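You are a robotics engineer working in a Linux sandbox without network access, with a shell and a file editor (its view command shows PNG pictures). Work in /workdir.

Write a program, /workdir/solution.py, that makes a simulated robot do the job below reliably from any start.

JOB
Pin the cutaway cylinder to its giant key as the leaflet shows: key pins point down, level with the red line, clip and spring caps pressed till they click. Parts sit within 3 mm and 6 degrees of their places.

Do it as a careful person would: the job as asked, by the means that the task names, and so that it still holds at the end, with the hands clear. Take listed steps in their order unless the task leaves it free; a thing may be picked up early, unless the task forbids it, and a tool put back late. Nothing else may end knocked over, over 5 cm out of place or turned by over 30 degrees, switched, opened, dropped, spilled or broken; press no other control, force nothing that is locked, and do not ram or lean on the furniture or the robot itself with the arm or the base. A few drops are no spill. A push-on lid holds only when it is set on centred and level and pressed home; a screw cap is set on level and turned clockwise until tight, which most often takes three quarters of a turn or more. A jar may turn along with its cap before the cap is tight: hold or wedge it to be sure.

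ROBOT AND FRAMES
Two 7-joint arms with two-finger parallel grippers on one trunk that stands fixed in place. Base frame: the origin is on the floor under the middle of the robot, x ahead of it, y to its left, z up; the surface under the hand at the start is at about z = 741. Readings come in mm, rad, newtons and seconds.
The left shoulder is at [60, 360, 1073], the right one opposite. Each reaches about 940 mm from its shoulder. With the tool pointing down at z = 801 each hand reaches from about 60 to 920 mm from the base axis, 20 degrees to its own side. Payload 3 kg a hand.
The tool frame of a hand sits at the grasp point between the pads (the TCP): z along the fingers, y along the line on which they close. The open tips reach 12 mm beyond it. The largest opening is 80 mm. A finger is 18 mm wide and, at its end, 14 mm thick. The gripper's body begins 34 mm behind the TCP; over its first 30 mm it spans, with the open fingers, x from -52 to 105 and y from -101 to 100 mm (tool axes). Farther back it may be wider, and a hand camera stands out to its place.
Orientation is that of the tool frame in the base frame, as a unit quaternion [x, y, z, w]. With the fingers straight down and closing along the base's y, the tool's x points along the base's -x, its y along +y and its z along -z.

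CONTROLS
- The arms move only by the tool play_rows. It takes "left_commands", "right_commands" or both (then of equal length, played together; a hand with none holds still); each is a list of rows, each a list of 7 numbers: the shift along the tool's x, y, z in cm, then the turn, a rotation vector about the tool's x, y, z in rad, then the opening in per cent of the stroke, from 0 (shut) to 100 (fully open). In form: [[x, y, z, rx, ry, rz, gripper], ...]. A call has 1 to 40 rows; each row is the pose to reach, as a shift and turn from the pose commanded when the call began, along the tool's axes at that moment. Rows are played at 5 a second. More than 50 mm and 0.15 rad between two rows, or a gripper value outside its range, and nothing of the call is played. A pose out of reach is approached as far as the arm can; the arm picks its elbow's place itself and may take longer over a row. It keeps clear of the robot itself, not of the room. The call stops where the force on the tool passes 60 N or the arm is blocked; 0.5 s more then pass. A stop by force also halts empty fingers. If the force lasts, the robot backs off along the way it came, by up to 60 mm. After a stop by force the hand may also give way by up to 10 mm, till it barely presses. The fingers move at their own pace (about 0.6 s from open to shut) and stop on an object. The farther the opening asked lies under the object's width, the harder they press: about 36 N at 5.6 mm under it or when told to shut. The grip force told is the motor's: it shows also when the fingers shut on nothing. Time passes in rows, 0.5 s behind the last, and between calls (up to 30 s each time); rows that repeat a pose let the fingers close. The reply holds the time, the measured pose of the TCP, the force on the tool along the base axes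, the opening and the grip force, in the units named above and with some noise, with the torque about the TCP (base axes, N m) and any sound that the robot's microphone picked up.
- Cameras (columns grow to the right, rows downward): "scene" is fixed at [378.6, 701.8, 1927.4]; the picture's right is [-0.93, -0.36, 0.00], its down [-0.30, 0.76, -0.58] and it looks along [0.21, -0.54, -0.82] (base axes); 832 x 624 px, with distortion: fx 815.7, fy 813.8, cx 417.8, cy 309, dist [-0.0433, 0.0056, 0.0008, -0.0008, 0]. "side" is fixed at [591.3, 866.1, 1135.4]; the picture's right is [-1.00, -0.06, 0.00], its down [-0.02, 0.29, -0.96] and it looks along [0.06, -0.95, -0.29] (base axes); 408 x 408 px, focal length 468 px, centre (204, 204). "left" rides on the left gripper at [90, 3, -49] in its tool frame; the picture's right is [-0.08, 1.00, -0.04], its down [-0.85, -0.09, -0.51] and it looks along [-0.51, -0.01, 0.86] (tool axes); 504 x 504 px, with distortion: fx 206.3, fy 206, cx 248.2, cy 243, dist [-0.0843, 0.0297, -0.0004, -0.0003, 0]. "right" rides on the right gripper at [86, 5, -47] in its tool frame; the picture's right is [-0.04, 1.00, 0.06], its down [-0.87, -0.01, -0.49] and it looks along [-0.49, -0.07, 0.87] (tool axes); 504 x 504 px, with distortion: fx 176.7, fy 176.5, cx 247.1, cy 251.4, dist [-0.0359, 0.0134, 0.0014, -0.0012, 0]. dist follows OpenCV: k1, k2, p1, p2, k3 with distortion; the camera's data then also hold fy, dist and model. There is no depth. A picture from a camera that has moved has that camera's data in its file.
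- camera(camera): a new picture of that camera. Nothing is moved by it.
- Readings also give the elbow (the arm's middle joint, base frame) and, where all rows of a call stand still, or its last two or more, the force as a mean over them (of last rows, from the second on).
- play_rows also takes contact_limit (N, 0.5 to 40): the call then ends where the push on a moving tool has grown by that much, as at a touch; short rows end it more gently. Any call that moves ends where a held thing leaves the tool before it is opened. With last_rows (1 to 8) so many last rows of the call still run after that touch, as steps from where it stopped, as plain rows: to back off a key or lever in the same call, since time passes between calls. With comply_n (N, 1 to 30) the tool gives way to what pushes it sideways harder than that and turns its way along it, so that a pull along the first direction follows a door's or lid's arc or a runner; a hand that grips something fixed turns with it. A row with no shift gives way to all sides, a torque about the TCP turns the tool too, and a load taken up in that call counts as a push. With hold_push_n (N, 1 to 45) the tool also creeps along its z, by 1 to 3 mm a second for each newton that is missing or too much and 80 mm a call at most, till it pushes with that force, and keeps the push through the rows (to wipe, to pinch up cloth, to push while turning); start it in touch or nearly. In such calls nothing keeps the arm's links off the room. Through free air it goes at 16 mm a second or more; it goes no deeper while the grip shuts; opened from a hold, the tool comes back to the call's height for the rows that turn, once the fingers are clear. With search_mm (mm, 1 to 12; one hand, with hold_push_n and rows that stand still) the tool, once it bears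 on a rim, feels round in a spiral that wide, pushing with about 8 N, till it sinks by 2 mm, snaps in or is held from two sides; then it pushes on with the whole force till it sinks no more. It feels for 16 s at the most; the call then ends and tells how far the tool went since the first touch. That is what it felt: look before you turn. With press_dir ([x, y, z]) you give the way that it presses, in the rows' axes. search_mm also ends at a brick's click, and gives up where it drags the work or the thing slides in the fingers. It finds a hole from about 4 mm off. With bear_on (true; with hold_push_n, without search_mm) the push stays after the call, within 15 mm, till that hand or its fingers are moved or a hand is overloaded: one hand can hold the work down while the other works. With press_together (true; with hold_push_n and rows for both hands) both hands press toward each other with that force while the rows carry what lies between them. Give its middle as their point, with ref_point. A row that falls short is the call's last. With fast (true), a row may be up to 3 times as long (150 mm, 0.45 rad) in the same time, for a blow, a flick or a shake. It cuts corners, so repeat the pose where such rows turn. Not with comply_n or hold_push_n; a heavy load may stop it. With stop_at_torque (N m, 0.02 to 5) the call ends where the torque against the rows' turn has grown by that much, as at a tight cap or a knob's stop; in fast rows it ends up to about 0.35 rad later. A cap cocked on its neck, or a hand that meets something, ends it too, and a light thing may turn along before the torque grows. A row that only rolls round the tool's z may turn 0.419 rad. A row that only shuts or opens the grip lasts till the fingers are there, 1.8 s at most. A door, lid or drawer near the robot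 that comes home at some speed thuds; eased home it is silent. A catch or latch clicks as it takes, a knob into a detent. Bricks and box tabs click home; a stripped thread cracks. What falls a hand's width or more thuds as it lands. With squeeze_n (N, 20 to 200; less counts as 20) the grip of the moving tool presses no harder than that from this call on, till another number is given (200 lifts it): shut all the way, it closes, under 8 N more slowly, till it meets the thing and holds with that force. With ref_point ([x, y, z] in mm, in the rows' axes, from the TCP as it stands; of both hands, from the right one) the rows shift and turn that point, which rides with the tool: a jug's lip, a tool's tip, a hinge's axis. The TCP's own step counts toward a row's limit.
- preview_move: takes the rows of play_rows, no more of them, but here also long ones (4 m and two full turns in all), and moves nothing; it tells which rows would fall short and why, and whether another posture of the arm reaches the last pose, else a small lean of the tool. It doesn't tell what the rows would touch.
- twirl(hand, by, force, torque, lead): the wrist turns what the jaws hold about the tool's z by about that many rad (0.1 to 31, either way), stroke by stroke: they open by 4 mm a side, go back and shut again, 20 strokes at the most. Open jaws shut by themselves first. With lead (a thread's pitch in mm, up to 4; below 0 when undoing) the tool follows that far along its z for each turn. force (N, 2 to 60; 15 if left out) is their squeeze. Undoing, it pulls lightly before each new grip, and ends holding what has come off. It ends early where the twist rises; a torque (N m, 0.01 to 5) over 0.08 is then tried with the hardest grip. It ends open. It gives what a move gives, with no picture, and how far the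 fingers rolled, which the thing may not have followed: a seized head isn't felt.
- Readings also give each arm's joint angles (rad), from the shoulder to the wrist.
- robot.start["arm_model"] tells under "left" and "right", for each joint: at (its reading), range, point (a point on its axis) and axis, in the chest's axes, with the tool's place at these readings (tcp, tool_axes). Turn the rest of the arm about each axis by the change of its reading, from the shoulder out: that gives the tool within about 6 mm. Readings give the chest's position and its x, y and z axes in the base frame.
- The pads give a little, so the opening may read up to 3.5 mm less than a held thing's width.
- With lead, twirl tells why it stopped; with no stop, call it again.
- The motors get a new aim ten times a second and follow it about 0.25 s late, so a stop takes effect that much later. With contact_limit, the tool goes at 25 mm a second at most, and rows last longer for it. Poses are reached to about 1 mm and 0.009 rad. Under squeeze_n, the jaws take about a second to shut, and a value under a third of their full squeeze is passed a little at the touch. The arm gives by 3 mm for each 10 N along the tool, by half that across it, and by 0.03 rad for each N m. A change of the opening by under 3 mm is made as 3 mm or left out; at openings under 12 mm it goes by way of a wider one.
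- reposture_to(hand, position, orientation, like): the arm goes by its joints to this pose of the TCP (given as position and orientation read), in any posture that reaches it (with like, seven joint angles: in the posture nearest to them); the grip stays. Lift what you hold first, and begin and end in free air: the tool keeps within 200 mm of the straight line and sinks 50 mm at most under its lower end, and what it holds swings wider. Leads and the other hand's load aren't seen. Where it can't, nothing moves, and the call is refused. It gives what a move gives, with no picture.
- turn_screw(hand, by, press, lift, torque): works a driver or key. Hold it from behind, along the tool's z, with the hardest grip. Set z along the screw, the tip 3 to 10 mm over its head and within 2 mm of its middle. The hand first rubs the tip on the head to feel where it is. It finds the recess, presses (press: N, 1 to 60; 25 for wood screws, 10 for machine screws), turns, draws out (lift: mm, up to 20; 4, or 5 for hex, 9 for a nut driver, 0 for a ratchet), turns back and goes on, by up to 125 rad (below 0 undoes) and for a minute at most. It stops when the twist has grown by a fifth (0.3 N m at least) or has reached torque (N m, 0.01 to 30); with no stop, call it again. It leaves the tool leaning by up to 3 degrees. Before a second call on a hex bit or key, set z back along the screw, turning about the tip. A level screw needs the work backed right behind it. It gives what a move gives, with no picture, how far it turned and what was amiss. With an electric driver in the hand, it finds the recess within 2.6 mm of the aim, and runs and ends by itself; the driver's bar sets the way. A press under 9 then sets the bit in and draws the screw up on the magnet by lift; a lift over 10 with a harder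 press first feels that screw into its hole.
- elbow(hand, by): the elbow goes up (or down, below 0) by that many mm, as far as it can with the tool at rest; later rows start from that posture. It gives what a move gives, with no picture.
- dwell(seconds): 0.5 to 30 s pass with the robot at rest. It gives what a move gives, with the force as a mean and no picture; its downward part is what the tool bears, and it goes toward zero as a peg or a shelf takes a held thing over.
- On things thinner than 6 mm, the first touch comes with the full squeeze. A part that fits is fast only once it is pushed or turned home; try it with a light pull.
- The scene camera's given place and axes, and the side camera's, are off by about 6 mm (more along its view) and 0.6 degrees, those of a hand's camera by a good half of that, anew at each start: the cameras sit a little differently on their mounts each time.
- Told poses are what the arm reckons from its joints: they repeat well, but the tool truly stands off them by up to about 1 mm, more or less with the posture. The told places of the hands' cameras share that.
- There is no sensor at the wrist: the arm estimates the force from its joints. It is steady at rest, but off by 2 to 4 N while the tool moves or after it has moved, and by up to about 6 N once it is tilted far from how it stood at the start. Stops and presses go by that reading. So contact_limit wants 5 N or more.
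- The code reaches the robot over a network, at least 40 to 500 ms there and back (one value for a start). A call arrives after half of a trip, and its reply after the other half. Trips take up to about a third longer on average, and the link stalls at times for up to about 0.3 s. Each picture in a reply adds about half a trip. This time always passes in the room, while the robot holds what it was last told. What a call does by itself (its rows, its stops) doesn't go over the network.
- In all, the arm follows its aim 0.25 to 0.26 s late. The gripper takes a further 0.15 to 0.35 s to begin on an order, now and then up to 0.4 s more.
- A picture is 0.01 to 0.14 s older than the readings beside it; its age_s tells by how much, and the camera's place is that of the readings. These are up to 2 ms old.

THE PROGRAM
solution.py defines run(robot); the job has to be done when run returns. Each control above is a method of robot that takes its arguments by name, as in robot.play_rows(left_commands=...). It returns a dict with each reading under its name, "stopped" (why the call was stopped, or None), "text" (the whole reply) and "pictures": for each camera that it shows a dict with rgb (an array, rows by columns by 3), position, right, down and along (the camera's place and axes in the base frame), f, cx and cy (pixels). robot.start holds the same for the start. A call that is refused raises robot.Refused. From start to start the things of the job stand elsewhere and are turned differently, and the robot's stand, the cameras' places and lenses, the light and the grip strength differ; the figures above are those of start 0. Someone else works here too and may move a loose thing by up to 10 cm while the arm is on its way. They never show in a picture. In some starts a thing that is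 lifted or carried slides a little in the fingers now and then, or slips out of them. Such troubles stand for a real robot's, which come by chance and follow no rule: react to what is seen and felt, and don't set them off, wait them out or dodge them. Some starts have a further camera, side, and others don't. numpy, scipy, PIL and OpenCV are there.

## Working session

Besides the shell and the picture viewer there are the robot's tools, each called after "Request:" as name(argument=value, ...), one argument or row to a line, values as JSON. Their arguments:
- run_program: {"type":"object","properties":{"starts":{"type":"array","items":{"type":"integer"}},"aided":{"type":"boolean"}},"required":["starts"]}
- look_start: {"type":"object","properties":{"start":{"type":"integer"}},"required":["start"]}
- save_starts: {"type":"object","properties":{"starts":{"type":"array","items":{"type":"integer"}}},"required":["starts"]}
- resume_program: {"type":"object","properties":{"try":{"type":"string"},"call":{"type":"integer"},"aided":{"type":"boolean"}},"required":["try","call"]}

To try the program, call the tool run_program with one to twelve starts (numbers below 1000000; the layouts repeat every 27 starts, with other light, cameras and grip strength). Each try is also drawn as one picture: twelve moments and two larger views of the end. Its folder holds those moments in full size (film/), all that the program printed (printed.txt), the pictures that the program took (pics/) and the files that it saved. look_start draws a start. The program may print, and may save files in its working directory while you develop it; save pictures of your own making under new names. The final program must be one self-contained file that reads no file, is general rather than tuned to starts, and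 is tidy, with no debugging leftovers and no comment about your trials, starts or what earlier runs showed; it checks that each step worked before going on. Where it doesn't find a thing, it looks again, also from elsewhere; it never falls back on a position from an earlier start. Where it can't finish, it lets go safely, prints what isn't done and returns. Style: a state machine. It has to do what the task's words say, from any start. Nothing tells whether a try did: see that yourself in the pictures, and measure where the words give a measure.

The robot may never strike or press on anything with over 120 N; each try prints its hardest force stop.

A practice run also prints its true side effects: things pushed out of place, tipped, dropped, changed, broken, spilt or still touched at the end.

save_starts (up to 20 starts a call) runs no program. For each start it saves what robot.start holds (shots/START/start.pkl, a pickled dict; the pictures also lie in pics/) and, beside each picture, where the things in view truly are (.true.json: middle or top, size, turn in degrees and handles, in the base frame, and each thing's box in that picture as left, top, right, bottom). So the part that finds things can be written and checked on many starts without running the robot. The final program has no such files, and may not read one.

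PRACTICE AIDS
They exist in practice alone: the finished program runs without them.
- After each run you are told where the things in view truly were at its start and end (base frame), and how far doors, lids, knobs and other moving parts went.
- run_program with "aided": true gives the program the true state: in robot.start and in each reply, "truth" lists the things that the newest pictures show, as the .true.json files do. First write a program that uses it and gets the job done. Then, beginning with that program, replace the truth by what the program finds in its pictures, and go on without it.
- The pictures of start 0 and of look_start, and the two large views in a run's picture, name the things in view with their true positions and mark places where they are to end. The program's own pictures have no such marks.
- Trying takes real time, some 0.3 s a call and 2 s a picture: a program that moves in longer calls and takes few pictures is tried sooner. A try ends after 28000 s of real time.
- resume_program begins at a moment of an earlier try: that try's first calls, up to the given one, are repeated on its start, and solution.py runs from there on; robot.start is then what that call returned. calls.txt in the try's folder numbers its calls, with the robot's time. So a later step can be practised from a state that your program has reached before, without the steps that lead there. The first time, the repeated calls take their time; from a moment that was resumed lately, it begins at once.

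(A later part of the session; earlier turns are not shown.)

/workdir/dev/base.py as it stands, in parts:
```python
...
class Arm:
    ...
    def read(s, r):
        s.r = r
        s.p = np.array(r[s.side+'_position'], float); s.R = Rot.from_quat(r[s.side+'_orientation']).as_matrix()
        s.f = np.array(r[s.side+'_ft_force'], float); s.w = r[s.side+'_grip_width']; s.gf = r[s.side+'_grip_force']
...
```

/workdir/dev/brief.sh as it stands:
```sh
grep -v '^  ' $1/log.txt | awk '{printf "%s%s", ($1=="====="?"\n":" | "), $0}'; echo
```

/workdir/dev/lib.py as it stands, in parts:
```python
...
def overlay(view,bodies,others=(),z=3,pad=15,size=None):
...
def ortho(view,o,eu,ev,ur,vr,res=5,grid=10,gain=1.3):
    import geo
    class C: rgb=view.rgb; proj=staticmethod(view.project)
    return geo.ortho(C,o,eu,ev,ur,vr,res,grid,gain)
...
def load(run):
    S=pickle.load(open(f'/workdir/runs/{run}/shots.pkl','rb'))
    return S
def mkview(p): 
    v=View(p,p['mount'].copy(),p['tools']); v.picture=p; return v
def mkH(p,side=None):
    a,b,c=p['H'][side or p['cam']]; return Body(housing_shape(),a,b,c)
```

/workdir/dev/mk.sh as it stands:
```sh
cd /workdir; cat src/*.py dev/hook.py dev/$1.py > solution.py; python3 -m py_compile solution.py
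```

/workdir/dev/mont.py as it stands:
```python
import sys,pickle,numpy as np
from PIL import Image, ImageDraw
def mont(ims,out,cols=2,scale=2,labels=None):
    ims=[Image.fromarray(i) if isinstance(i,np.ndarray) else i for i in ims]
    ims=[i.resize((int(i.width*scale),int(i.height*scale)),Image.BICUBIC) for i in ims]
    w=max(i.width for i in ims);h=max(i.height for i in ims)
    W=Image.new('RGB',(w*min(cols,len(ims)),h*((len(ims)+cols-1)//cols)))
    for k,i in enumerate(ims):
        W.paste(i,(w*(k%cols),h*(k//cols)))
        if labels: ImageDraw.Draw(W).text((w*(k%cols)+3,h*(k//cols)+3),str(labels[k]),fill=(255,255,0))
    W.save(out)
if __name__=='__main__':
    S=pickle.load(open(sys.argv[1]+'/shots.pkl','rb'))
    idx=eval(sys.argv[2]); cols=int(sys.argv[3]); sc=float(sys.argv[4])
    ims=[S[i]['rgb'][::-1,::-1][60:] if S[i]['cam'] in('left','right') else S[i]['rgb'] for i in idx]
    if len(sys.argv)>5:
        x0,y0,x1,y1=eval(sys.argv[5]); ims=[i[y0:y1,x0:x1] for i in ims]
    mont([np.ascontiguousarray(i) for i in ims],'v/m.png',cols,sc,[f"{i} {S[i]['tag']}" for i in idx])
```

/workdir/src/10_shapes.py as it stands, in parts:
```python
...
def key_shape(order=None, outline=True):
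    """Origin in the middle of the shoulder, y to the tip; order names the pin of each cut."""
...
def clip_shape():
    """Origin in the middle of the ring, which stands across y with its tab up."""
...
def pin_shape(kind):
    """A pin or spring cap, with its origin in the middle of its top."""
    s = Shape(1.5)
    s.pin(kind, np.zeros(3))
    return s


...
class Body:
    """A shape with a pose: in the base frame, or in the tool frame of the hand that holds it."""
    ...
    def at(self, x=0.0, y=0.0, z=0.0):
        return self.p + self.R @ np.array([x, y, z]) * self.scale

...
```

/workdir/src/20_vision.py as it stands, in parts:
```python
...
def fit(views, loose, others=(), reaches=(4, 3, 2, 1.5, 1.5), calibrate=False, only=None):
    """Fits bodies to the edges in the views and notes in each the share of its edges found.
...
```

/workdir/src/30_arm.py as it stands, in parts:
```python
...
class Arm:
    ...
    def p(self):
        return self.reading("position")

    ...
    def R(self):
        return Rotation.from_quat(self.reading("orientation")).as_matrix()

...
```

Request:
run_program(
  starts=[3,5],
)

```text
start 3: the program crashed; ended at 30 s after 17 calls; force stops 0; side effects: none; picture: runs/011_start3/film.png
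truly, at the start (base frame, mm): giant key middle [683.0, -277.0, 774.0], turned -94.0 degrees; red key pin middle [741.0, 326.0, 755.0], turned -94.0 degrees; driver pin middle [826.0, 320.0, 754.0], turned -94.0 degrees; green key pin middle [841.0, -379.0, 761.0], turned -94.0 degrees; driver pin middle [818.0, 188.0, 754.0], turned -94.0 degrees; blue key pin middle [815.0, 144.0, 757.0], turned -94.0 degrees; driver pin middle [821.0, 232.0, 754.0], turned -94.0 degrees; purple key pin middle [730.0, 149.0, 763.0], turned -94.0 degrees; driver pin middle [733.0, 193.0, 754.0], turned -94.0 degrees; yellow key pin middle [844.0, -335.0, 759.0], turned -94.0 degrees; driver pin middle [823.0, 276.0, 754.0], turned -94.0 degrees; spring cap middle [853.0, -203.0, 759.0], turned -94.0 degrees; spring cap middle [850.0, -247.0, 759.0], turned -94.0 degrees; spring cap middle [847.0, -291.0, 759.0], turned -94.0 degrees; spring cap middle [736.0, 238.0, 759.0], turned -94.0 degrees; spring cap middle [739.0, 282.0, 759.0], turned -94.0 degrees
truly, at the end (base frame, mm): giant key middle [683.0, -277.0, 774.0], turned -94.0 degrees; red key pin middle [741.0, 326.0, 755.0], turned -94.0 degrees; driver pin middle [826.0, 320.0, 754.0], turned -94.0 degrees; green key pin middle [841.0, -379.0, 761.0], turned -94.0 degrees; driver pin middle [818.0, 188.0, 754.0], turned -94.0 degrees; blue key pin middle [815.0, 144.0, 757.0], turned -94.0 degrees; driver pin middle [821.0, 232.0, 754.0], turned -94.0 degrees; purple key pin middle [730.0, 149.0, 763.0], turned -94.0 degrees; driver pin middle [733.0, 193.0, 754.0], turned -94.0 degrees; yellow key pin middle [844.0, -335.0, 759.0], turned -94.0 degrees; driver pin middle [823.0, 276.0, 754.0], turned -94.0 degrees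; spring cap middle [853.0, -203.0, 759.0], turned -94.0 degrees; spring cap middle [850.0, -247.0, 759.0], turned -94.0 degrees; spring cap middle [847.0, -291.0, 759.0], turned -94.0 degrees; spring cap middle [736.0, 238.0, 759.0], turned -94.0 degrees; spring cap middle [739.0, 282.0, 759.0], turned -94.0 degrees
Traceback (most recent call last):
  File "solution.py", line 1176, in run
    main(robot)
    ~~~~^^^^^^^
  File "solution.py", line 1180, in main
    Job(robot).run()
    ~~~~~~~~~~~~~~^^
  File "solution.py", line 1109, in run
    state = STATES[state][0 if note_state(self, state, action) else 1]
                               ~~~~~~~~~~^^^^^^^^^^^^^^^^^^^^^
  File "solution.py", line 1137, in note_state
    r = action()
  File "solution.py", line 1065, in survey
    found = bench.find_rack(arm, *place)
  File "solution.py", line 699, in find_rack
    bodies[slot, kind] = Body(pin_shape(kind), top, rack.R, rack.scale)
                              ~~~~~~~~~^^^^^^
  File "solution.py", line 242, in pin_shape
    s.pin(kind, np.zeros(3))
    ~~~~~^^^^^^^^^^^^^^^^^^^
  File "solution.py", line 101, in pin
    self.shaft(top - CAP_HEAD * Z, length - CAP_HEAD, SPRING_R)
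                                                      ^^^^^^^^
NameError: name 'SPRING_R' is not defined

start 5: the program crashed; ended at 24 s after 17 calls; force stops 0; side effects: none; picture: runs/011_start5/film.png
truly, at the start (base frame, mm): giant key middle [680.0, -291.0, 767.0], turned -93.0 degrees; red key pin middle [806.0, 178.0, 749.0], turned -93.0 degrees; driver pin middle [812.0, 306.0, 748.0], turned -93.0 degrees; green key pin middle [727.0, 310.0, 755.0], turned -93.0 degrees; driver pin middle [810.0, 263.0, 748.0], turned -93.0 degrees; blue key pin middle [719.0, 139.0, 751.0], turned -93.0 degrees; driver pin middle [808.0, 221.0, 748.0], turned -93.0 degrees; purple key pin middle [723.0, 224.0, 757.0], turned -93.0 degrees; driver pin middle [842.0, -344.0, 748.0], turned -93.0 degrees; yellow key pin middle [725.0, 267.0, 753.0], turned -93.0 degrees; driver pin middle [804.0, 135.0, 748.0], turned -93.0 degrees; spring cap middle [848.0, -216.0, 753.0], turned -93.0 degrees; spring cap middle [846.0, -259.0, 753.0], turned -93.0 degrees; spring cap middle [844.0, -302.0, 753.0], turned -93.0 degrees; spring cap middle [721.0, 182.0, 753.0], turned -93.0 degrees; spring cap middle [840.0, -387.0, 753.0], turned -93.0 degrees
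truly, at the end (base frame, mm): giant key middle [680.0, -291.0, 767.0], turned -93.0 degrees; red key pin middle [806.0, 178.0, 749.0], turned -93.0 degrees; driver pin middle [812.0, 306.0, 748.0], turned -93.0 degrees; green key pin middle [727.0, 310.0, 755.0], turned -93.0 degrees; driver pin middle [810.0, 263.0, 748.0], turned -93.0 degrees; blue key pin middle [719.0, 139.0, 751.0], turned -93.0 degrees; driver pin middle [808.0, 221.0, 748.0], turned -93.0 degrees; purple key pin middle [723.0, 224.0, 757.0], turned -93.0 degrees; driver pin middle [842.0, -344.0, 748.0], turned -93.0 degrees; yellow key pin middle [725.0, 267.0, 753.0], turned -93.0 degrees; driver pin middle [804.0, 135.0, 748.0], turned -93.0 degrees; spring cap middle [848.0, -216.0, 753.0], turned -93.0 degrees; spring cap middle [846.0, -259.0, 753.0], turned -93.0 degrees; spring cap middle [844.0, -302.0, 753.0], turned -93.0 degrees; spring cap middle [721.0, 182.0, 753.0], turned -93.0 degrees; spring cap middle [840.0, -387.0, 753.0], turned -93.0 degrees
Traceback (most recent call last):
  File "solution.py", line 1176, in run
    main(robot)
    ~~~~^^^^^^^
  File "solution.py", line 1180, in main
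    Job(robot).run()
    ~~~~~~~~~~~~~~^^
  File "solution.py", line 1109, in run
    state = STATES[state][0 if note_state(self, state, action) else 1]
                               ~~~~~~~~~~^^^^^^^^^^^^^^^^^^^^^
  File "solution.py", line 1137, in note_state
    r = action()
  File "solution.py", line 1065, in survey
    found = bench.find_rack(arm, *place)
  File "solution.py", line 699, in find_rack
    bodies[slot, kind] = Body(pin_shape(kind), top, rack.R, rack.scale)
                              ~~~~~~~~~^^^^^^
  File "solution.py", line 242, in pin_shape
    s.pin(kind, np.zeros(3))
    ~~~~~^^^^^^^^^^^^^^^^^^^
  File "solution.py", line 101, in pin
    self.shaft(top - CAP_HEAD * Z, length - CAP_HEAD, SPRING_R)
                                                      ^^^^^^^^
NameError: name 'SPRING_R' is not defined
```

```bash
cd /workdir && sed -i 's/^PIN_R, PIN_POINT, CAP_R, CAP_HEAD = .*/PIN_R, PIN_POINT, CAP_R, CAP_HEAD, SPRING_R = 6.35, 6.0, 9.05, 11.5, 5.6/' src/10_shapes.py && cat > dev/lint.py <<'EOF'
import dis,builtins,sys,re
src=open('/workdir/solution.py').read();code=compile(src,'solution.py','exec');g={};exec(code,g)
def walk(c):
    for i in dis.get_instructions(c):
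        if i.opname=='LOAD_GLOBAL' and i.argval not in g and not hasattr(builtins,i.argval): print('UNDEFINED',i.argval,c.co_name)
    for k in c.co_consts:
        if hasattr(k,'co_code'): walk(k)
walk(code)
EOF
echo 'cd /workdir; cat src/*.py dev/hook.py dev/$1.py > solution.py; python3 dev/lint.py' > dev/mk.sh; sh dev/mk.sh full
```

```text
(no output)
```

Request:
run_program(
  starts=[3,5],
)

```text
start 3: the program ran to its end; ended at 353 s after 200 calls; force stops 26, the hardest at 75 N; side effects: cy clip is still touched; picture: runs/012_start3/film.png
truly, at the start (base frame, mm): giant key middle [683.0, -277.0, 774.0], turned -94.0 degrees; red key pin middle [741.0, 326.0, 755.0], turned -94.0 degrees; driver pin middle [826.0, 320.0, 754.0], turned -94.0 degrees; green key pin middle [841.0, -379.0, 761.0], turned -94.0 degrees; driver pin middle [818.0, 188.0, 754.0], turned -94.0 degrees; blue key pin middle [815.0, 144.0, 757.0], turned -94.0 degrees; driver pin middle [821.0, 232.0, 754.0], turned -94.0 degrees; purple key pin middle [730.0, 149.0, 763.0], turned -94.0 degrees; driver pin middle [733.0, 193.0, 754.0], turned -94.0 degrees; yellow key pin middle [844.0, -335.0, 759.0], turned -94.0 degrees; driver pin middle [823.0, 276.0, 754.0], turned -94.0 degrees; spring cap middle [853.0, -203.0, 759.0], turned -94.0 degrees; spring cap middle [850.0, -247.0, 759.0], turned -94.0 degrees; spring cap middle [847.0, -291.0, 759.0], turned -94.0 degrees; spring cap middle [736.0, 238.0, 759.0], turned -94.0 degrees; spring cap middle [739.0, 282.0, 759.0], turned -94.0 degrees
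truly, at the end (base frame, mm): giant key middle [683.0, -277.0, 774.0], turned -94.0 degrees; red key pin middle [741.0, 326.0, 755.0], turned -94.0 degrees; driver pin middle [826.0, 320.0, 754.0], turned -94.0 degrees; green key pin middle [841.0, -379.0, 761.0], turned -94.0 degrees; driver pin middle [818.0, 188.0, 754.0], turned -94.0 degrees; blue key pin middle [815.0, 144.0, 757.0], turned -94.0 degrees; driver pin middle [821.0, 232.0, 754.0], turned -94.0 degrees; purple key pin middle [730.0, 149.0, 763.0], turned -94.0 degrees; driver pin middle [733.0, 193.0, 754.0], turned -94.0 degrees; yellow key pin middle [844.0, -335.0, 759.0], turned -94.0 degrees; driver pin middle [823.0, 276.0, 754.0], turned -94.0 degrees; spring cap middle [853.0, -203.0, 759.0], turned -94.0 degrees; spring cap middle [850.0, -247.0, 759.0], turned -94.0 degrees; spring cap middle [847.0, -291.0, 759.0], turned -94.0 degrees; spring cap middle [736.0, 238.0, 759.0], turned -94.0 degrees; spring cap middle [739.0, 282.0, 759.0], turned -94.0 degrees

start 5: the program ran to its end; ended at 105 s after 68 calls; force stops 0; side effects: none; picture: runs/012_start5/film.png
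truly, at the start (base frame, mm): giant key middle [680.0, -291.0, 767.0], turned -93.0 degrees; red key pin middle [806.0, 178.0, 749.0], turned -93.0 degrees; driver pin middle [812.0, 306.0, 748.0], turned -93.0 degrees; green key pin middle [727.0, 310.0, 755.0], turned -93.0 degrees; driver pin middle [810.0, 263.0, 748.0], turned -93.0 degrees; blue key pin middle [719.0, 139.0, 751.0], turned -93.0 degrees; driver pin middle [808.0, 221.0, 748.0], turned -93.0 degrees; purple key pin middle [723.0, 224.0, 757.0], turned -93.0 degrees; driver pin middle [842.0, -344.0, 748.0], turned -93.0 degrees; yellow key pin middle [725.0, 267.0, 753.0], turned -93.0 degrees; driver pin middle [804.0, 135.0, 748.0], turned -93.0 degrees; spring cap middle [848.0, -216.0, 753.0], turned -93.0 degrees; spring cap middle [846.0, -259.0, 753.0], turned -93.0 degrees; spring cap middle [844.0, -302.0, 753.0], turned -93.0 degrees; spring cap middle [721.0, 182.0, 753.0], turned -93.0 degrees; spring cap middle [840.0, -387.0, 753.0], turned -93.0 degrees
truly, at the end (base frame, mm): giant key middle [680.0, -291.0, 767.0], turned -93.0 degrees; red key pin middle [806.0, 178.0, 749.0], turned -93.0 degrees; driver pin middle [812.0, 306.0, 748.0], turned -93.0 degrees; green key pin middle [727.0, 310.0, 755.0], turned -93.0 degrees; driver pin middle [810.0, 263.0, 748.0], turned -93.0 degrees; blue key pin middle [719.0, 139.0, 751.0], turned -93.0 degrees; driver pin middle [808.0, 221.0, 748.0], turned -93.0 degrees; purple key pin middle [723.0, 224.0, 757.0], turned -93.0 degrees; driver pin middle [842.0, -344.0, 748.0], turned -93.0 degrees; yellow key pin middle [725.0, 267.0, 753.0], turned -93.0 degrees; driver pin middle [804.0, 135.0, 748.0], turned -93.0 degrees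; spring cap middle [848.0, -216.0, 753.0], turned -93.0 degrees; spring cap middle [846.0, -259.0, 753.0], turned -93.0 degrees; spring cap middle [844.0, -302.0, 753.0], turned -93.0 degrees; spring cap middle [721.0, 182.0, 753.0], turned -93.0 degrees; spring cap middle [840.0, -387.0, 753.0], turned -93.0 degrees
```

```bash
cd /workdir; sh dev/brief.sh runs/012_start3;  sh dev/brief.sh runs/012_start5
```

```text
 | housing 0.69 | calib [779.89 -14.58 738.13] -3.92 1.01 0.85 1.00 [-3.11 -3.70 1.47] | rack [0.66 0.68 0.68 0.66 0.65] | housing 0.72 | calib [779.61 -13.78 738.17] -3.51 1.01 0.80 0.90 [0.05 -6.03 2.25] | rack [0.68 0.63 0.64 0.65 0.55] | rack [0.71 0.65 0.48 0.66 0.53] | rack green yellow cap cap cap 0.74 [84.81 -271.39 21.62] 0.25 | rack purple driver cap cap red 0.69 [-60.40 247.74 17.82] 0.04 | rack blue driver driver driver driver 0.72 [24.88 247.43 14.65] -0.01
===== clip left  call 38 shot 18 | clip 0.63 0.66 [110.86 219.55 30.36] | gauge 0.82 0.86 [-0.47 0.37 0.69] [-2.46 -0.03 1.40] [-0.01 -0.11 0.00] | ODD left [-17.67 95.28 135.83] [1.00 9.33 2.40] | ODD left [-17.76 95.17 135.93] [1.14 13.05 2.50] | ODD left [-17.37 95.29 135.63] [1.54 13.15 2.20] stops so far: 1, the hardest at 65 N stopped in row 2 (left hand): the force on the tool passed its limit at 65 N (the readings are from after the stop); the commanded pose is now the measured one | ODD left [-17.16 95.11 134.63] [1.74 12.95 1.20] stops so far: 1, the hardest at 65 N | ODD left [-16.86 95.22 134.63] [2.04 13.05 1.20] stops so far: 1, the hardest at 65 N | ODD left [-16.67 95.34 134.63] [2.24 13.15 1.20] stops so far: 2, the hardest at 70 N stopped in row 2 (left hand): the force on the tool passed its limit at 70 N (the readings are from after the stop); the commanded pose is now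 the measured one | ODD left [-15.96 95.28 133.13] [2.94 13.05 25.89] stops so far: 2, the hardest at 70 N | clip height 48.05 | ODD left [-16.05 95.07 133.33] [2.79 12.14 -0.10] stops so far: 2, the hardest at 70 N | ODD left [-15.76 95.19 133.13] [3.09 12.24 -0.30] stops so far: 2, the hardest at 70 N | ODD left [-15.95 94.98 133.13] [2.89 12.04 -0.30] stops so far: 2, the hardest at 70 N | ODD left [-15.46 95.31 133.13] [3.39 12.34 -0.30] stops so far: 3, the hardest at 71 N stopped in row 2 (left hand): the force on the tool passed its limit at 71 N (the readings are from after the stop); the commanded pose is now the measured one | ODD left [-16.15 94.97 132.83] [2.69 12.04 -0.60] stops so far: 3, the hardest at 71 N | ODD left [-16.06 95.17 132.83] [2.79 12.24 25.59] stops so far: 3, the hardest at 71 N | clip height 47.75 | ODD left [-15.86 95.19 132.83] [3.08 13.65 -0.60] stops so far: 3, the hardest at 71 N | ODD left [-15.85 95.09 132.63] [3.08 13.55 -0.80] stops so far: 3, the hardest at 71 N | ODD left [-15.56 95.20 132.83] [3.38 13.65 -0.60] stops so far: 4, the hardest at 71 N stopped in row 2 (left hand): the force on the tool passed its limit at 66 N (the readings are from after the stop); the commanded pose is now the measured one | ODD left [-15.84 94.89 132.83] [3.08 13.35 -0.60] stops so far: 4, the hardest at 71 N | ODD left [-15.45 95.01 132.83] [3.48 13.45 -0.60] stops so far: 4, the hardest at 71 N | ODD left [-15.36 95.22 132.73] [3.58 13.65 25.49] stops so far: 4, the hardest at 71 N | clip height 47.65 | ODD left [-15.35 95.12 132.83] [3.45 11.44 -0.60] stops so far: 4, the hardest at 71 N | ODD left [-15.35 95.12 132.73] [3.45 11.44 -0.70] stops so far: 4, the hardest at 71 N | ODD left [-15.44 94.91 132.83] [3.35 11.24 -0.60] stops so far: 4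, the hardest at 71 N | ODD left [-15.25 95.12 132.63] [3.55 11.44 -0.80] stops so far: 5, the hardest at 71 N stopped in row 2 (left hand): the force on the tool passed its limit at 71 N (the readings are from after the stop); the commanded pose is now the measured one | ODD left [-15.44 94.91 132.73] [3.35 11.24 -0.70] stops so far: 5, the hardest at 71 N | ODD left [-15.35 95.12 132.63] [3.45 11.44 25.39] stops so far: 5, the hardest at 71 N | clip height 47.55 | ODD left [-15.15 95.13 132.63] [3.82 14.25 -0.80] stops so far: 5, the hardest at 71 N | ODD left [-15.25 95.02 132.63] [3.72 14.15 -0.80] stops so far: 5, the hardest at 71 N | ODD left [-14.87 95.35 132.43] [4.12 14.45 -1.00] stops so far: 6, the hardest at 71 N stopped in row 2 (left hand): the force on the tool passed its limit at 68 N (the readings are from after the stop); the commanded pose is now the measured one | ODD left [-15.05 95.04 132.53] [3.92 14.15 -0.90] stops so far: 6, the hardest at 71 N | ODD left [-14.75 95.15 132.53] [4.22 14.25 -0.90] stops so far: 6, the hardest at 71 N | ODD left [-14.66 95.26 132.53] [4.32 14.35 25.29] stops so far: 6, the hardest at 71 N | clip height 47.45 | ODD left [-18.32 109.16 138.03] [-0.32 -1.61 0.57] stops so far: 6, the hardest at 71 N | FAILED insert call 88 shot 22 | ODD left [-9.26 96.99 197.83] [-0.22 -0.55 -0.07] stops so far: 6, the hardest at 71 N | ODD right [-121.57 17.51 134.97] [-1.48 1.32 -0.03] stops so far: 6, the hardest at 71 N | gauge 0.84 0.86 [-0.45 0.78 0.72] [0.32 -0.05 0.17] [-0.00 -0.81 0.00] | ODD right [-196.06 -359.66 252.37] [-0.30 0.00 0.50] stops so far: 6, the hardest at 71 N | ODD left [-18.27 95.24 135.33] [0.34 9.28 1.81] stops so far: 6, the hardest at 71 N | ODD left [-18.26 95.14 135.43] [0.58 13.00 1.91] stops so far: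 6, the hardest at 71 N | ODD left [-17.28 95.50 135.53] [1.58 13.30 2.01] stops so far: 7, the hardest at 71 N stopped in row 2 (left hand): the force on the tool passed its limit at 68 N (the readings are from after the stop); the commanded pose is now the measured one | ODD left [-18.05 94.95 134.73] [0.78 12.80 1.21] stops so far: 7, the hardest at 71 N | ODD left [-17.95 95.06 134.53] [0.88 12.90 1.01] stops so far: 7, the hardest at 71 N | ODD left [-17.68 95.48 133.93] [1.18 13.30 0.41] stops so far: 8, the hardest at 74 N stopped in row 2 (left hand): the force on the tool passed its limit at 74 N (the readings are from after the stop); the commanded pose is now the measured one | ODD left [-17.28 95.50 133.53] [1.58 13.30 26.20] stops so far: 8, the hardest at 74 N | clip height 48.36 | ODD left [-17.46 95.19 133.73] [1.33 12.29 0.21] stops so far: 8, the hardest at 74 N | ODD left [-17.17 95.31 133.63] [1.63 12.39 0.11] stops so far: 8, the hardest at 74 N | ODD left [-17.27 95.40 133.53] [1.53 12.49 0.01] stops so far: 9, the hardest at 74 N stopped in row 2 (left hand): the force on the tool passed its limit at 67 N (the readings are from after the stop); the commanded pose is now the measured one | ODD left [-17.36 95.19 133.63] [1.43 12.29 0.11] stops so far: 9, the hardest at 74 N | ODD left [-17.06 95.11 133.43] [1.73 12.19 -0.09] stops so far: 9, the hardest at 74 N | ODD left [-17.17 95.31 133.33] [1.63 12.39 26.00] stops so far: 9, the hardest at 74 N | clip height 48.16 | ODD left [-17.26 95.10 133.33] [1.62 13.60 -0.19] stops so far: 9, the hardest at 74 N | ODD left [-17.25 95.00 133.43] [1.62 13.50 -0.09] stops so far: 9, the hardest at 74 N | ODD left [-17.06 95.21 133.33] [1.82 13.70 -0.19] stops so far: 10, the hardest at 74 N stopped in row 2 (left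 hand): the force on the tool passed its limit at 72 N (the readings are from after the stop); the commanded pose is now the measured one | ODD left [-17.24 94.90 133.43] [1.62 13.40 -0.09] stops so far: 10, the hardest at 74 N | ODD left [-16.95 95.02 133.33] [1.92 13.50 -0.19] stops so far: 10, the hardest at 74 N | ODD left [-16.96 95.22 133.23] [1.92 13.70 25.90] stops so far: 10, the hardest at 74 N | clip height 48.06 | ODD left [-16.96 95.12 133.43] [1.79 11.49 -0.09] stops so far: 10, the hardest at 74 N | ODD left [-16.96 95.12 133.23] [1.79 11.49 -0.29] stops so far: 10, the hardest at 74 N | ODD left [-16.76 95.23 133.23] [1.99 11.59 -0.29] stops so far: 11, the hardest at 74 N stopped in row 2 (left hand): the force on the tool passed its limit at 63 N (the readings are from after the stop); the commanded pose is now the measured one | ODD left [-16.85 95.03 133.33] [1.89 11.39 -0.19] stops so far: 11, the hardest at 74 N | ODD left [-16.76 95.13 133.23] [1.99 11.49 -0.29] stops so far: 11, the hardest at 74 N | ODD left [-16.76 95.23 133.23] [1.99 11.59 25.90] stops so far: 11, the hardest at 74 N | clip height 48.06 | ODD left [-16.85 95.03 133.23] [2.06 14.20 -0.29] stops so far: 11, the hardest at 74 N | ODD left [-16.75 95.03 133.23] [2.16 14.20 -0.29] stops so far: 11, the hardest at 74 N | ODD left [-16.56 95.24 133.13] [2.36 14.40 -0.39] stops so far: 12, the hardest at 75 N stopped in row 2 (left hand): the force on the tool passed its limit at 75 N (the readings are from after the stop); the commanded pose is now the measured one | ODD left [-16.75 95.03 133.23] [2.16 14.20 -0.29] stops so far: 12, the hardest at 75 N | ODD left [-16.55 95.04 133.23] [2.36 14.20 -0.29] stops so far: 12, the hardest at 75 N | ODD left [-16.56 95.24 133.23] [2.36 14.40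 25.90] stops so far: 13, the hardest at 75 N stopped in row 3 (left hand): the force on the tool passed its limit at 61 N (the readings are from after the stop); the commanded pose is now the measured one | clip height 48.06 | ODD left [-17.43 109.32 137.33] [0.52 -1.56 -0.22] stops so far: 13, the hardest at 75 N | FAILED insert call 125 shot 24 | ODD left [-8.78 97.32 198.03] [0.20 -0.23 0.04] stops so far: 13, the hardest at 75 N | ODD right [-121.15 17.24 133.77] [-1.08 1.02 -1.23] stops so far: 13, the hardest at 75 N | gauge 0.83 0.86 [-0.52 0.51 0.63] [-0.26 0.01 0.50] [-0.00 0.24 -0.00] | ODD right [-196.17 -359.57 251.77] [-0.40 0.10 -0.10] stops so far: 13, the hardest at 75 N | ODD left [-17.87 95.26 134.63] [0.60 9.30 1.69] stops so far: 13, the hardest at 75 N | ODD left [-17.95 95.06 134.73] [0.73 12.92 1.79] stops so far: 13, the hardest at 75 N | ODD left [-17.77 95.37 134.23] [0.93 13.22 1.29] stops so far: 14, the hardest at 75 N stopped in row 2 (left hand): the force on the tool passed its limit at 67 N (the readings are from after the stop); the commanded pose is now the measured one | ODD left [-17.75 95.07 134.23] [0.93 12.92 1.29] stops so far: 14, the hardest at 75 N | ODD left [-17.65 95.08 134.23] [1.03 12.92 1.29] stops so far: 14, the hardest at 75 N | ODD left [-17.47 95.29 133.53] [1.23 13.12 0.59] stops so far: 15, the hardest at 75 N stopped in row 2 (left hand): the force on the tool passed its limit at 72 N (the readings are from after the stop); the commanded pose is now the measured one | ODD left [-16.35 95.06 132.13] [2.33 12.82 25.38] stops so far: 15, the hardest at 75 N | clip height 47.54 | ODD left [-16.53 94.74 132.23] [2.09 11.81 -0.71] stops so far: 15, the hardest at 75 N | ODD left [-16.43 94.75 132.03] [2.19 11.81 -0.91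] stops so far: 15, the hardest at 75 N | ODD left [-16.33 94.76 132.13] [2.29 11.81 -0.81] stops so far: 15, the hardest at 75 N | ODD left [-15.76 95.29 132.03] [2.89 12.31 -0.91] stops so far: 16, the hardest at 75 N stopped in row 2 (left hand): the force on the tool passed its limit at 70 N (the readings are from after the stop); the commanded pose is now the measured one | ODD left [-16.05 94.97 132.13] [2.59 12.01 -0.81] stops so far: 16, the hardest at 75 N | ODD left [-16.05 95.07 132.03] [2.59 12.11 25.28] stops so far: 16, the hardest at 75 N | clip height 47.44 | ODD left [-15.95 94.98 131.93] [2.77 13.42 -1.01] stops so far: 16, the hardest at 75 N | ODD left [-15.85 94.99 131.93] [2.87 13.42 -1.01] stops so far: 16, the hardest at 75 N | ODD left [-15.56 95.20 131.93] [3.17 13.62 -1.01] stops so far: 17, the hardest at 75 N stopped in row 2 (left hand): the force on the tool passed its limit at 64 N (the readings are from after the stop); the commanded pose is now the measured one | ODD left [-15.75 94.99 132.03] [2.97 13.42 -0.91] stops so far: 17, the hardest at 75 N | ODD left [-15.45 95.11 131.93] [3.27 13.52 -1.01] stops so far: 17, the hardest at 75 N | ODD left [-15.36 95.22 131.83] [3.37 13.62 25.08] stops so far: 17, the hardest at 75 N | clip height 47.24 | ODD left [-15.35 95.12 131.83] [3.25 11.41 -1.11] stops so far: 17, the hardest at 75 N | ODD left [-15.45 95.01 131.83] [3.15 11.31 -1.11] stops so far: 17, the hardest at 75 N | ODD left [-15.25 95.02 131.93] [3.35 11.31 -1.01] stops so far: 17, the hardest at 75 N | ODD left [-14.78 95.55 131.83] [3.85 11.81 -1.11] stops so far: 18, the hardest at 75 N stopped in row 2 (left hand): the force on the tool passed its limit at 70 N (the readings are from after the stop); the commanded pose is now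 the measured one | ODD left [-15.06 95.24 131.93] [3.55 11.51 -1.01] stops so far: 18, the hardest at 75 N | ODD left [-15.07 95.33 131.83] [3.55 11.61 25.08] stops so far: 18, the hardest at 75 N | clip height 47.24 | ODD left [-15.06 95.24 131.83] [3.72 14.32 -1.11] stops so far: 18, the hardest at 75 N | ODD left [-14.86 95.25 131.83] [3.92 14.32 -1.11] stops so far: 18, the hardest at 75 N | ODD left [-14.97 95.34 131.83] [3.82 14.42 -1.11] stops so far: 19, the hardest at 75 N stopped in row 2 (left hand): the force on the tool passed its limit at 69 N (the readings are from after the stop); the commanded pose is now the measured one | ODD left [-14.77 95.35 131.83] [4.02 14.42 -1.11] stops so far: 19, the hardest at 75 N | ODD left [-14.76 95.25 131.83] [4.02 14.32 -1.11] stops so far: 19, the hardest at 75 N | ODD left [-14.57 95.47 131.83] [4.22 14.52 25.08] stops so far: 19, the hardest at 75 N | clip height 47.24 | ODD left [-17.75 109.70 136.73] [0.08 -1.14 -0.24] stops so far: 19, the hardest at 75 N | FAILED insert call 162 shot 26 | ODD left [-8.83 96.62 197.53] [0.05 -0.79 0.12] stops so far: 19, the hardest at 75 N | ODD right [-122.40 17.86 135.27] [-2.28 1.72 0.27] stops so far: 19, the hardest at 75 N | gauge 0.83 0.86 [-0.47 0.68 0.74] [0.15 -0.06 0.05] [-0.00 0.26 0.00] | ODD right [-196.30 -359.18 252.67] [-0.50 0.50 0.80] stops so far: 19, the hardest at 75 N | ODD left [-18.38 95.43 134.33] [0.36 9.42 1.53] stops so far: 19, the hardest at 75 N | ODD left [-18.47 95.23 134.33] [0.50 13.04 1.53] stops so far: 19, the hardest at 75 N | ODD left [-18.37 95.33 134.03] [0.60 13.14 1.23] stops so far: 20, the hardest at 75 N stopped in row 2 (left hand): the force on the tool passed its limit at 66 N (the readings are from after the stop); the commanded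 pose is now the measured one | ODD left [-18.35 95.03 134.13] [0.60 12.84 1.33] stops so far: 20, the hardest at 75 N | ODD left [-18.16 95.15 134.03] [0.80 12.94 1.23] stops so far: 20, the hardest at 75 N | ODD left [-18.27 95.24 133.83] [0.70 13.04 1.03] stops so far: 21, the hardest at 75 N stopped in row 2 (left hand): the force on the tool passed its limit at 72 N (the readings are from after the stop); the commanded pose is now the measured one | ODD left [-17.37 95.29 133.03] [1.60 13.04 26.42] stops so far: 21, the hardest at 75 N | clip height 48.58 | ODD left [-17.55 94.98 133.23] [1.35 12.04 0.43] stops so far: 21, the hardest at 75 N | ODD left [-17.36 95.09 133.03] [1.55 12.14 0.23] stops so far: 21, the hardest at 75 N | ODD left [-17.27 95.30 133.03] [1.65 12.34 0.23] stops so far: 22, the hardest at 75 N stopped in row 2 (left hand): the force on the tool passed its limit at 65 N (the readings are from after the stop); the commanded pose is now the measured one | ODD left [-17.35 94.99 133.13] [1.55 12.04 0.33] stops so far: 22, the hardest at 75 N | ODD left [-17.26 95.10 132.93] [1.65 12.14 0.13] stops so far: 22, the hardest at 75 N | ODD left [-17.16 95.21 132.93] [1.75 12.24 26.32] stops so far: 22, the hardest at 75 N | clip height 48.48 | ODD left [-17.26 95.10 132.93] [1.74 13.55 0.13] stops so far: 22, the hardest at 75 N | ODD left [-17.06 95.11 132.93] [1.94 13.55 0.13] stops so far: 22, the hardest at 75 N | ODD left [-16.86 95.22 132.93] [2.14 13.65 0.13] stops so far: 23, the hardest at 75 N stopped in row 2 (left hand): the force on the tool passed its limit at 74 N (the readings are from after the stop); the commanded pose is now the measured one | ODD left [-17.04 94.91 133.03] [1.94 13.35 0.23] stops so far: 23, the hardest at 75 N | ODD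 left [-16.86 95.12 132.83] [2.14 13.55 0.03] stops so far: 23, the hardest at 75 N | ODD left [-16.96 95.22 132.93] [2.04 13.65 26.32] stops so far: 23, the hardest at 75 N | clip height 48.48 | ODD left [-16.96 95.12 132.93] [1.91 11.43 0.13] stops so far: 23, the hardest at 75 N | ODD left [-16.95 95.02 132.93] [1.91 11.33 0.13] stops so far: 23, the hardest at 75 N | ODD left [-16.67 95.34 132.73] [2.21 11.63 -0.07] stops so far: 24, the hardest at 75 N stopped in row 2 (left hand): the force on the tool passed its limit at 63 N (the readings are from after the stop); the commanded pose is now the measured one | ODD left [-16.86 95.12 132.83] [2.01 11.43 0.03] stops so far: 24, the hardest at 75 N | ODD left [-16.85 95.03 132.83] [2.01 11.33 0.03] stops so far: 24, the hardest at 75 N | ODD left [-16.67 95.34 132.73] [2.21 11.63 26.12] stops so far: 24, the hardest at 75 N | clip height 48.28 | ODD left [-16.56 95.24 132.73] [2.48 14.35 -0.07] stops so far: 24, the hardest at 75 N | ODD left [-16.84 94.93 132.83] [2.18 14.05 0.03] stops so far: 24, the hardest at 75 N | ODD left [-16.46 95.25 132.63] [2.58 14.35 -0.17] stops so far: 25, the hardest at 75 N stopped in row 2 (left hand): the force on the tool passed its limit at 73 N (the readings are from after the stop); the commanded pose is now the measured one | ODD left [-16.65 95.04 132.73] [2.38 14.15 -0.07] stops so far: 25, the hardest at 75 N | ODD left [-16.45 95.05 132.63] [2.58 14.15 -0.17] stops so far: 25, the hardest at 75 N | ODD left [-16.46 95.25 132.53] [2.58 14.35 25.92] stops so far: 26, the hardest at 75 N stopped in row 3 (left hand): the force on the tool passed its limit at 62 N (the readings are from after the stop); the commanded pose is now the measured one | clip height 48.08 | ODD left [-17.82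 109.19 136.53] [0.24 -1.71 -0.30] stops so far: 26, the hardest at 75 N | FAILED insert call 199 shot 28 | ODD left [-242.71 358.91 252.03] [-0.70 -0.70 0.20] stops so far: 26, the hardest at 75 N | Not done: green key pin, yellow key pin, spring cap, spring cap, spring cap, purple key pin, driver pin, spring cap, spring cap, red key pin, blue key pin, driver pin, driver pin, driver pin, driver pin, clip, key
 | housing 0.73 | calib [771.23 -25.46 733.24] -2.52 0.98 0.86 1.00 [-0.58 -1.97 1.66] | rack [0.76 0.79 0.74 0.70 0.73] | housing 0.66 | calib [771.95 -25.22 731.88] -2.42 0.98 0.85 0.98 [0.13 2.42 1.10] | rack [0.70 0.72 0.69 0.74 0.70] | rack [0.79 0.61 0.70 0.77 0.70] | rack cap driver cap cap cap 0.80 [84.03 -271.84 20.44] -0.02 | rack blue cap purple yellow green 0.69 [-60.80 248.09 17.88] -0.12 | rack driver red driver driver driver 0.73 [24.56 247.71 14.42] -0.17
===== clip left  call 38 shot 18 | clip 0.61 0.73 [110.53 220.09 30.35] | gauge 0.86 0.91 [-0.48 0.36 0.20] [-2.33 0.04 1.54] [-0.01 -1.04 -0.02] | ODD left [-16.66 103.91 135.12] [1.15 20.01 3.97] heard: thud stopped in row 13 (left hand): the held thing left the tool; the commanded pose is now the measured one | SLIPPED insert
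===== clip left  call 53 shot 22 | clip 0.14 0.30 [118.72 218.39 29.22] | FAILED locate call 57 shot 24 | FAILED seek call 67 shot 29 | Not done: spring cap, driver pin, spring cap, spring cap, spring cap, blue key pin, spring cap, purple key pin, yellow key pin, green key pin, driver pin, red key pin, driver pin, driver pin, driver pin, clip, key
```

```bash
cd /workdir && cat >> dev/lib.py <<'EOF'
def shape_of(kind): return clip_shape() if kind=='clip' else key_shape(('red','green','blue','purple','yellow')) if kind=='key' else pin_shape(kind)
def mkheld(p):
    q=p['part']; return Body(shape_of(q['kind']),*q['held'],p['H'][q['side']][2],q['side'])
EOF
cat > dev/brief.sh <<'EOF'
grep -v '^  ' $1/log.txt | grep -Ev "${2:-^$}" | cut -c1-170 | awk '{printf "%s%s", ($1=="====="?"\n":" | "), $0}' | cut -c1-700 | head -40; echo
EOF
cat > /tmp/t4.py <<'EOF'
exec(open('dev/lib.py').read())
S=load('012_start3');ims=[]
V=[mkview(S[i]) for i in (20,21)];V[0].slack=1.5
H=mkH(S[21]);h=mkheld(S[21])
ims+=[overlay(v,[h],size=(480,480),pad=35) for v in V]
fit(V,{H:(.4,.4,.4,0,0,.1),h:(1.5,.1,1.5,.05,2,.05)})
print(V[0].play,V[1].play)
ims+=[overlay(V[0],[h,H],size=(480,480),pad=25)]
S=load('012_start5')
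ims+=[Image.fromarray(S[i]['rgb'][::-1,::-1]).resize((480,480)) for i in (24,25,27)]
mont(ims,'v/m.png',3,1)
EOF
python3 /tmp/t4.py
```

```text
[ 1.17 -0.56 -0.35 -0.    0.   -0.  ] [ 0.11 -0.04  0.15  0.    0.    0.  ]
```

View /workdir/v/m.png

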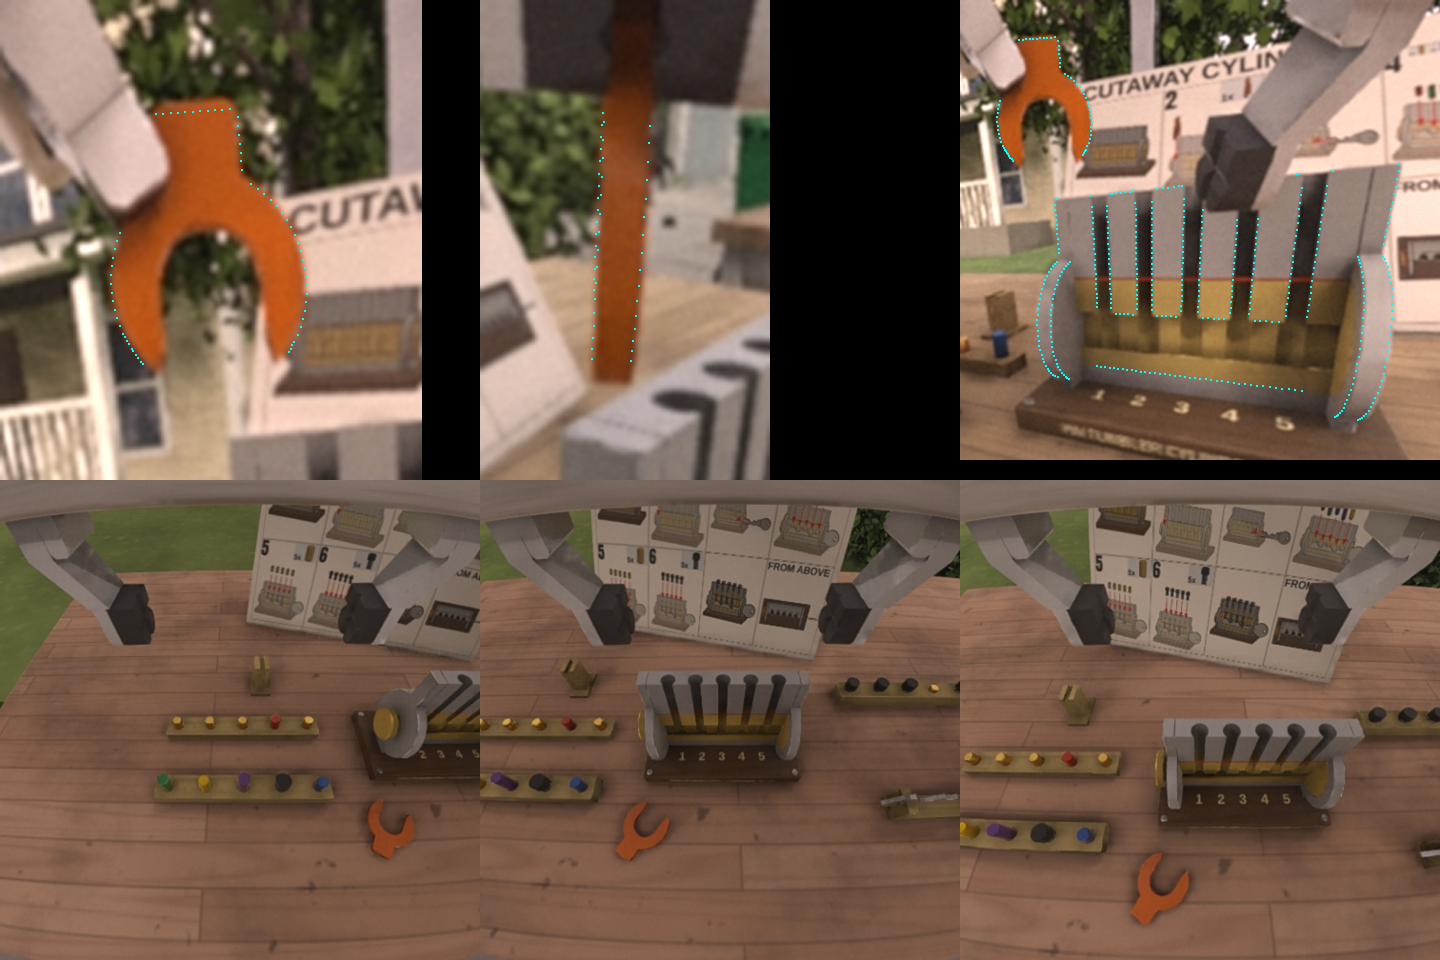

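```bash
cd /workdir && awk '/===== clip/,/gauge/' runs/012_start3/log.txt | cut -c1-150 | sed -n 6,18p; grep -A12 '^clip' runs/009_start0/log.txt | cut -c1-150; cat > /tmp/t4.py <<'EOF'
exec(open('dev/lib.py').read())
S=load('012_start3');ims=[]
V=[mkview(S[i]) for i in (18,19)]
q=S[20]['part'];H=mkH(S[21]);c=Body(clip_shape(),*q['body'],H.scale)
ims+=[overlay(v,[c],size=(480,480),pad=15) for v in V]
S=load('012_start5');H=mkH(S[25]);v=mkview(S[25])
ims+=[ortho(v,H.at(0,0,5.2),H.R[:,0]*H.scale,H.R[:,1]*H.scale,(-150,-65),(45,130),res=7,grid=10)]
mont(ims,'v/m.png',3,1)
EOF
python3 /tmp/t4.py
```

```text
clip 0.63 0.66 [110.86 219.55 30.36]
  [75.5] l at [90.66 219.13 99.13] err [-0.19 -0.40 -0.17] [0.08 -0.16 -0.03] f [ 0.9  0.4 -1.2] w 24.1 
  [77.1] l at [90.67 218.93 72.13] err [-0.19 -0.60 0.83] [0.08 -0.27 -0.03] f [0.7 0.1 0.3] w 24.1 
  [79.1] l at [91.07 218.96 59.03] err [0.21 -0.60 -0.27] [0.08 -0.16 -0.03] f [1.7 0.7 0.2] w 24.1 12
  [80.5] l at [91.07 219.06 59.13] err [0.21 -0.50 -0.17] [0.08 -0.16 -0.03] f [1.7 0.7 0.2] w 24.1 
  [81.8] l at [91.17 218.96 59.23] err [0.31 -0.60 -0.07] [-0.36 -0.04 -0.15] f [0.1 1.1 0.9] w 24.1 
  [83.3] l at [91.62 219.79 59.33] err [0.81 0.20 0.03] [-0.36 -0.04 -0.15] f [-0.5  1.3  0. ] w 24.1 
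  [84.8] l at [90.33 219.71 58.83] err [-0.49 0.20 -0.47] [0.34 0.19 -0.08] f [ 0.8  1.1 -0.6] w 24.1 
  [87.0] l at [90.33 219.71 58.73] err [-0.30 0.12 -0.38] [0.21 0.12 -0.05] f [ 0.8  1.1 -0.5] w 5.2 
  [89.5] l at [90.84 219.54 104.43] err [0.01 -0.00 0.13] [0.34 0.19 -0.08] f [ 0.4  0.4 -0.8] w 5.2 
  [93.4] l at [-9.52 99.68 199.73] err [0.82 -0.09 0.46] [-0.13 -0.24 0.08] f [-0.3  0.3 -0.2] w 5.2 
  [97.1] r at [-120.07 16.01 134.77] err [-0.08 -0.28 -0.23] [0.12 -0.16 0.12] f [ 2.2  0.1 -1.5] w 80.0 
  shot 20 right
clip [111.02 220.12  30.59] 0.6565656565656566
  [56.8] l at [ 78.61 219.89  81.3 ] err [-0.06  0.01  0.27] [-0.06  0.34 -0.02] f [ 0.6 -0.4  2.2] w 24.0 0.2 
  [58.5] l at [ 90.82 219.21  59.4 ] err [-0.35 -0.66  0.02] [ 0.18 -0.13 -0.07] f [1.1 1.  0.8] w 24.0 0.0 
  [59.5] l at [ 90.82 219.21  59.5 ] err [-0.35 -0.66  0.12] [ 0.18 -0.13 -0.07] f [1.1 1.  0.9] w 24.0 0.1 
  [60.5] l at [ 91.29 220.92  59.8 ] err [0.15 1.04 0.42] [ 0.18 -0.13 -0.07] f [ 1.2  0.7 -0.2] w 24.0 0.1 
  [61.5] l at [ 91.29 220.82  59.8 ] err [0.15 0.94 0.42] [ 0.18 -0.13 -0.07] f [ 0.9  0.7 -0.2] w 24.0 0.0 
  [62.5] l at [ 91.01 219.62  58.6 ] err [-0.15 -0.26 -0.78] [-0.54  0.21 -0.03] f [ 1.4  0.4 -0.1] w 24.0 0.1 
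  [64.3] l at [ 91.01 219.72  58.7 ] err [-0.09 -0.06 -0.37] [-0.32  0.13 -0.02] f [1.7 0.2 0.1] w 5.1 36.3 {'touching': True}
  [65.7] l at [ 91.11 219.62  69.1 ] err [-0.05 -0.26 -0.28] [-0.03  0.34 -0.13] f [ 0.9  0.4 -0.2] w 5.1 35.7 
  [67.2] l at [ 91.2  220.32 119.2 ] err [ 0.05  0.44 -0.18] [ 0.1  -0.02  0.26] f [0.2 0.8 0.3] w 5.1 36.1 
  [70.0] l at [-20.02  80.53 134.  ] err [ 0.07 -0.69  0.37] [ 0.1  -0.02  0.26] f [ 1.   0.8 -0.3] w 5.1 35.4 
  [71.0] l at [-20.02  80.63 134.2 ] err [ 0.07 -0.59  0.57] [-0.01 -0.02  0.23] f [ 0.9  0.5 -0.4] w 5.1 35.7 
  [72.0] l at [-19.63  81.13 133.8 ] err [ 0.47 -0.09  0.17] [-0.01 -0.02 -0.24] f [1.3 0.2 0.3] w 5.1 36.1 
```

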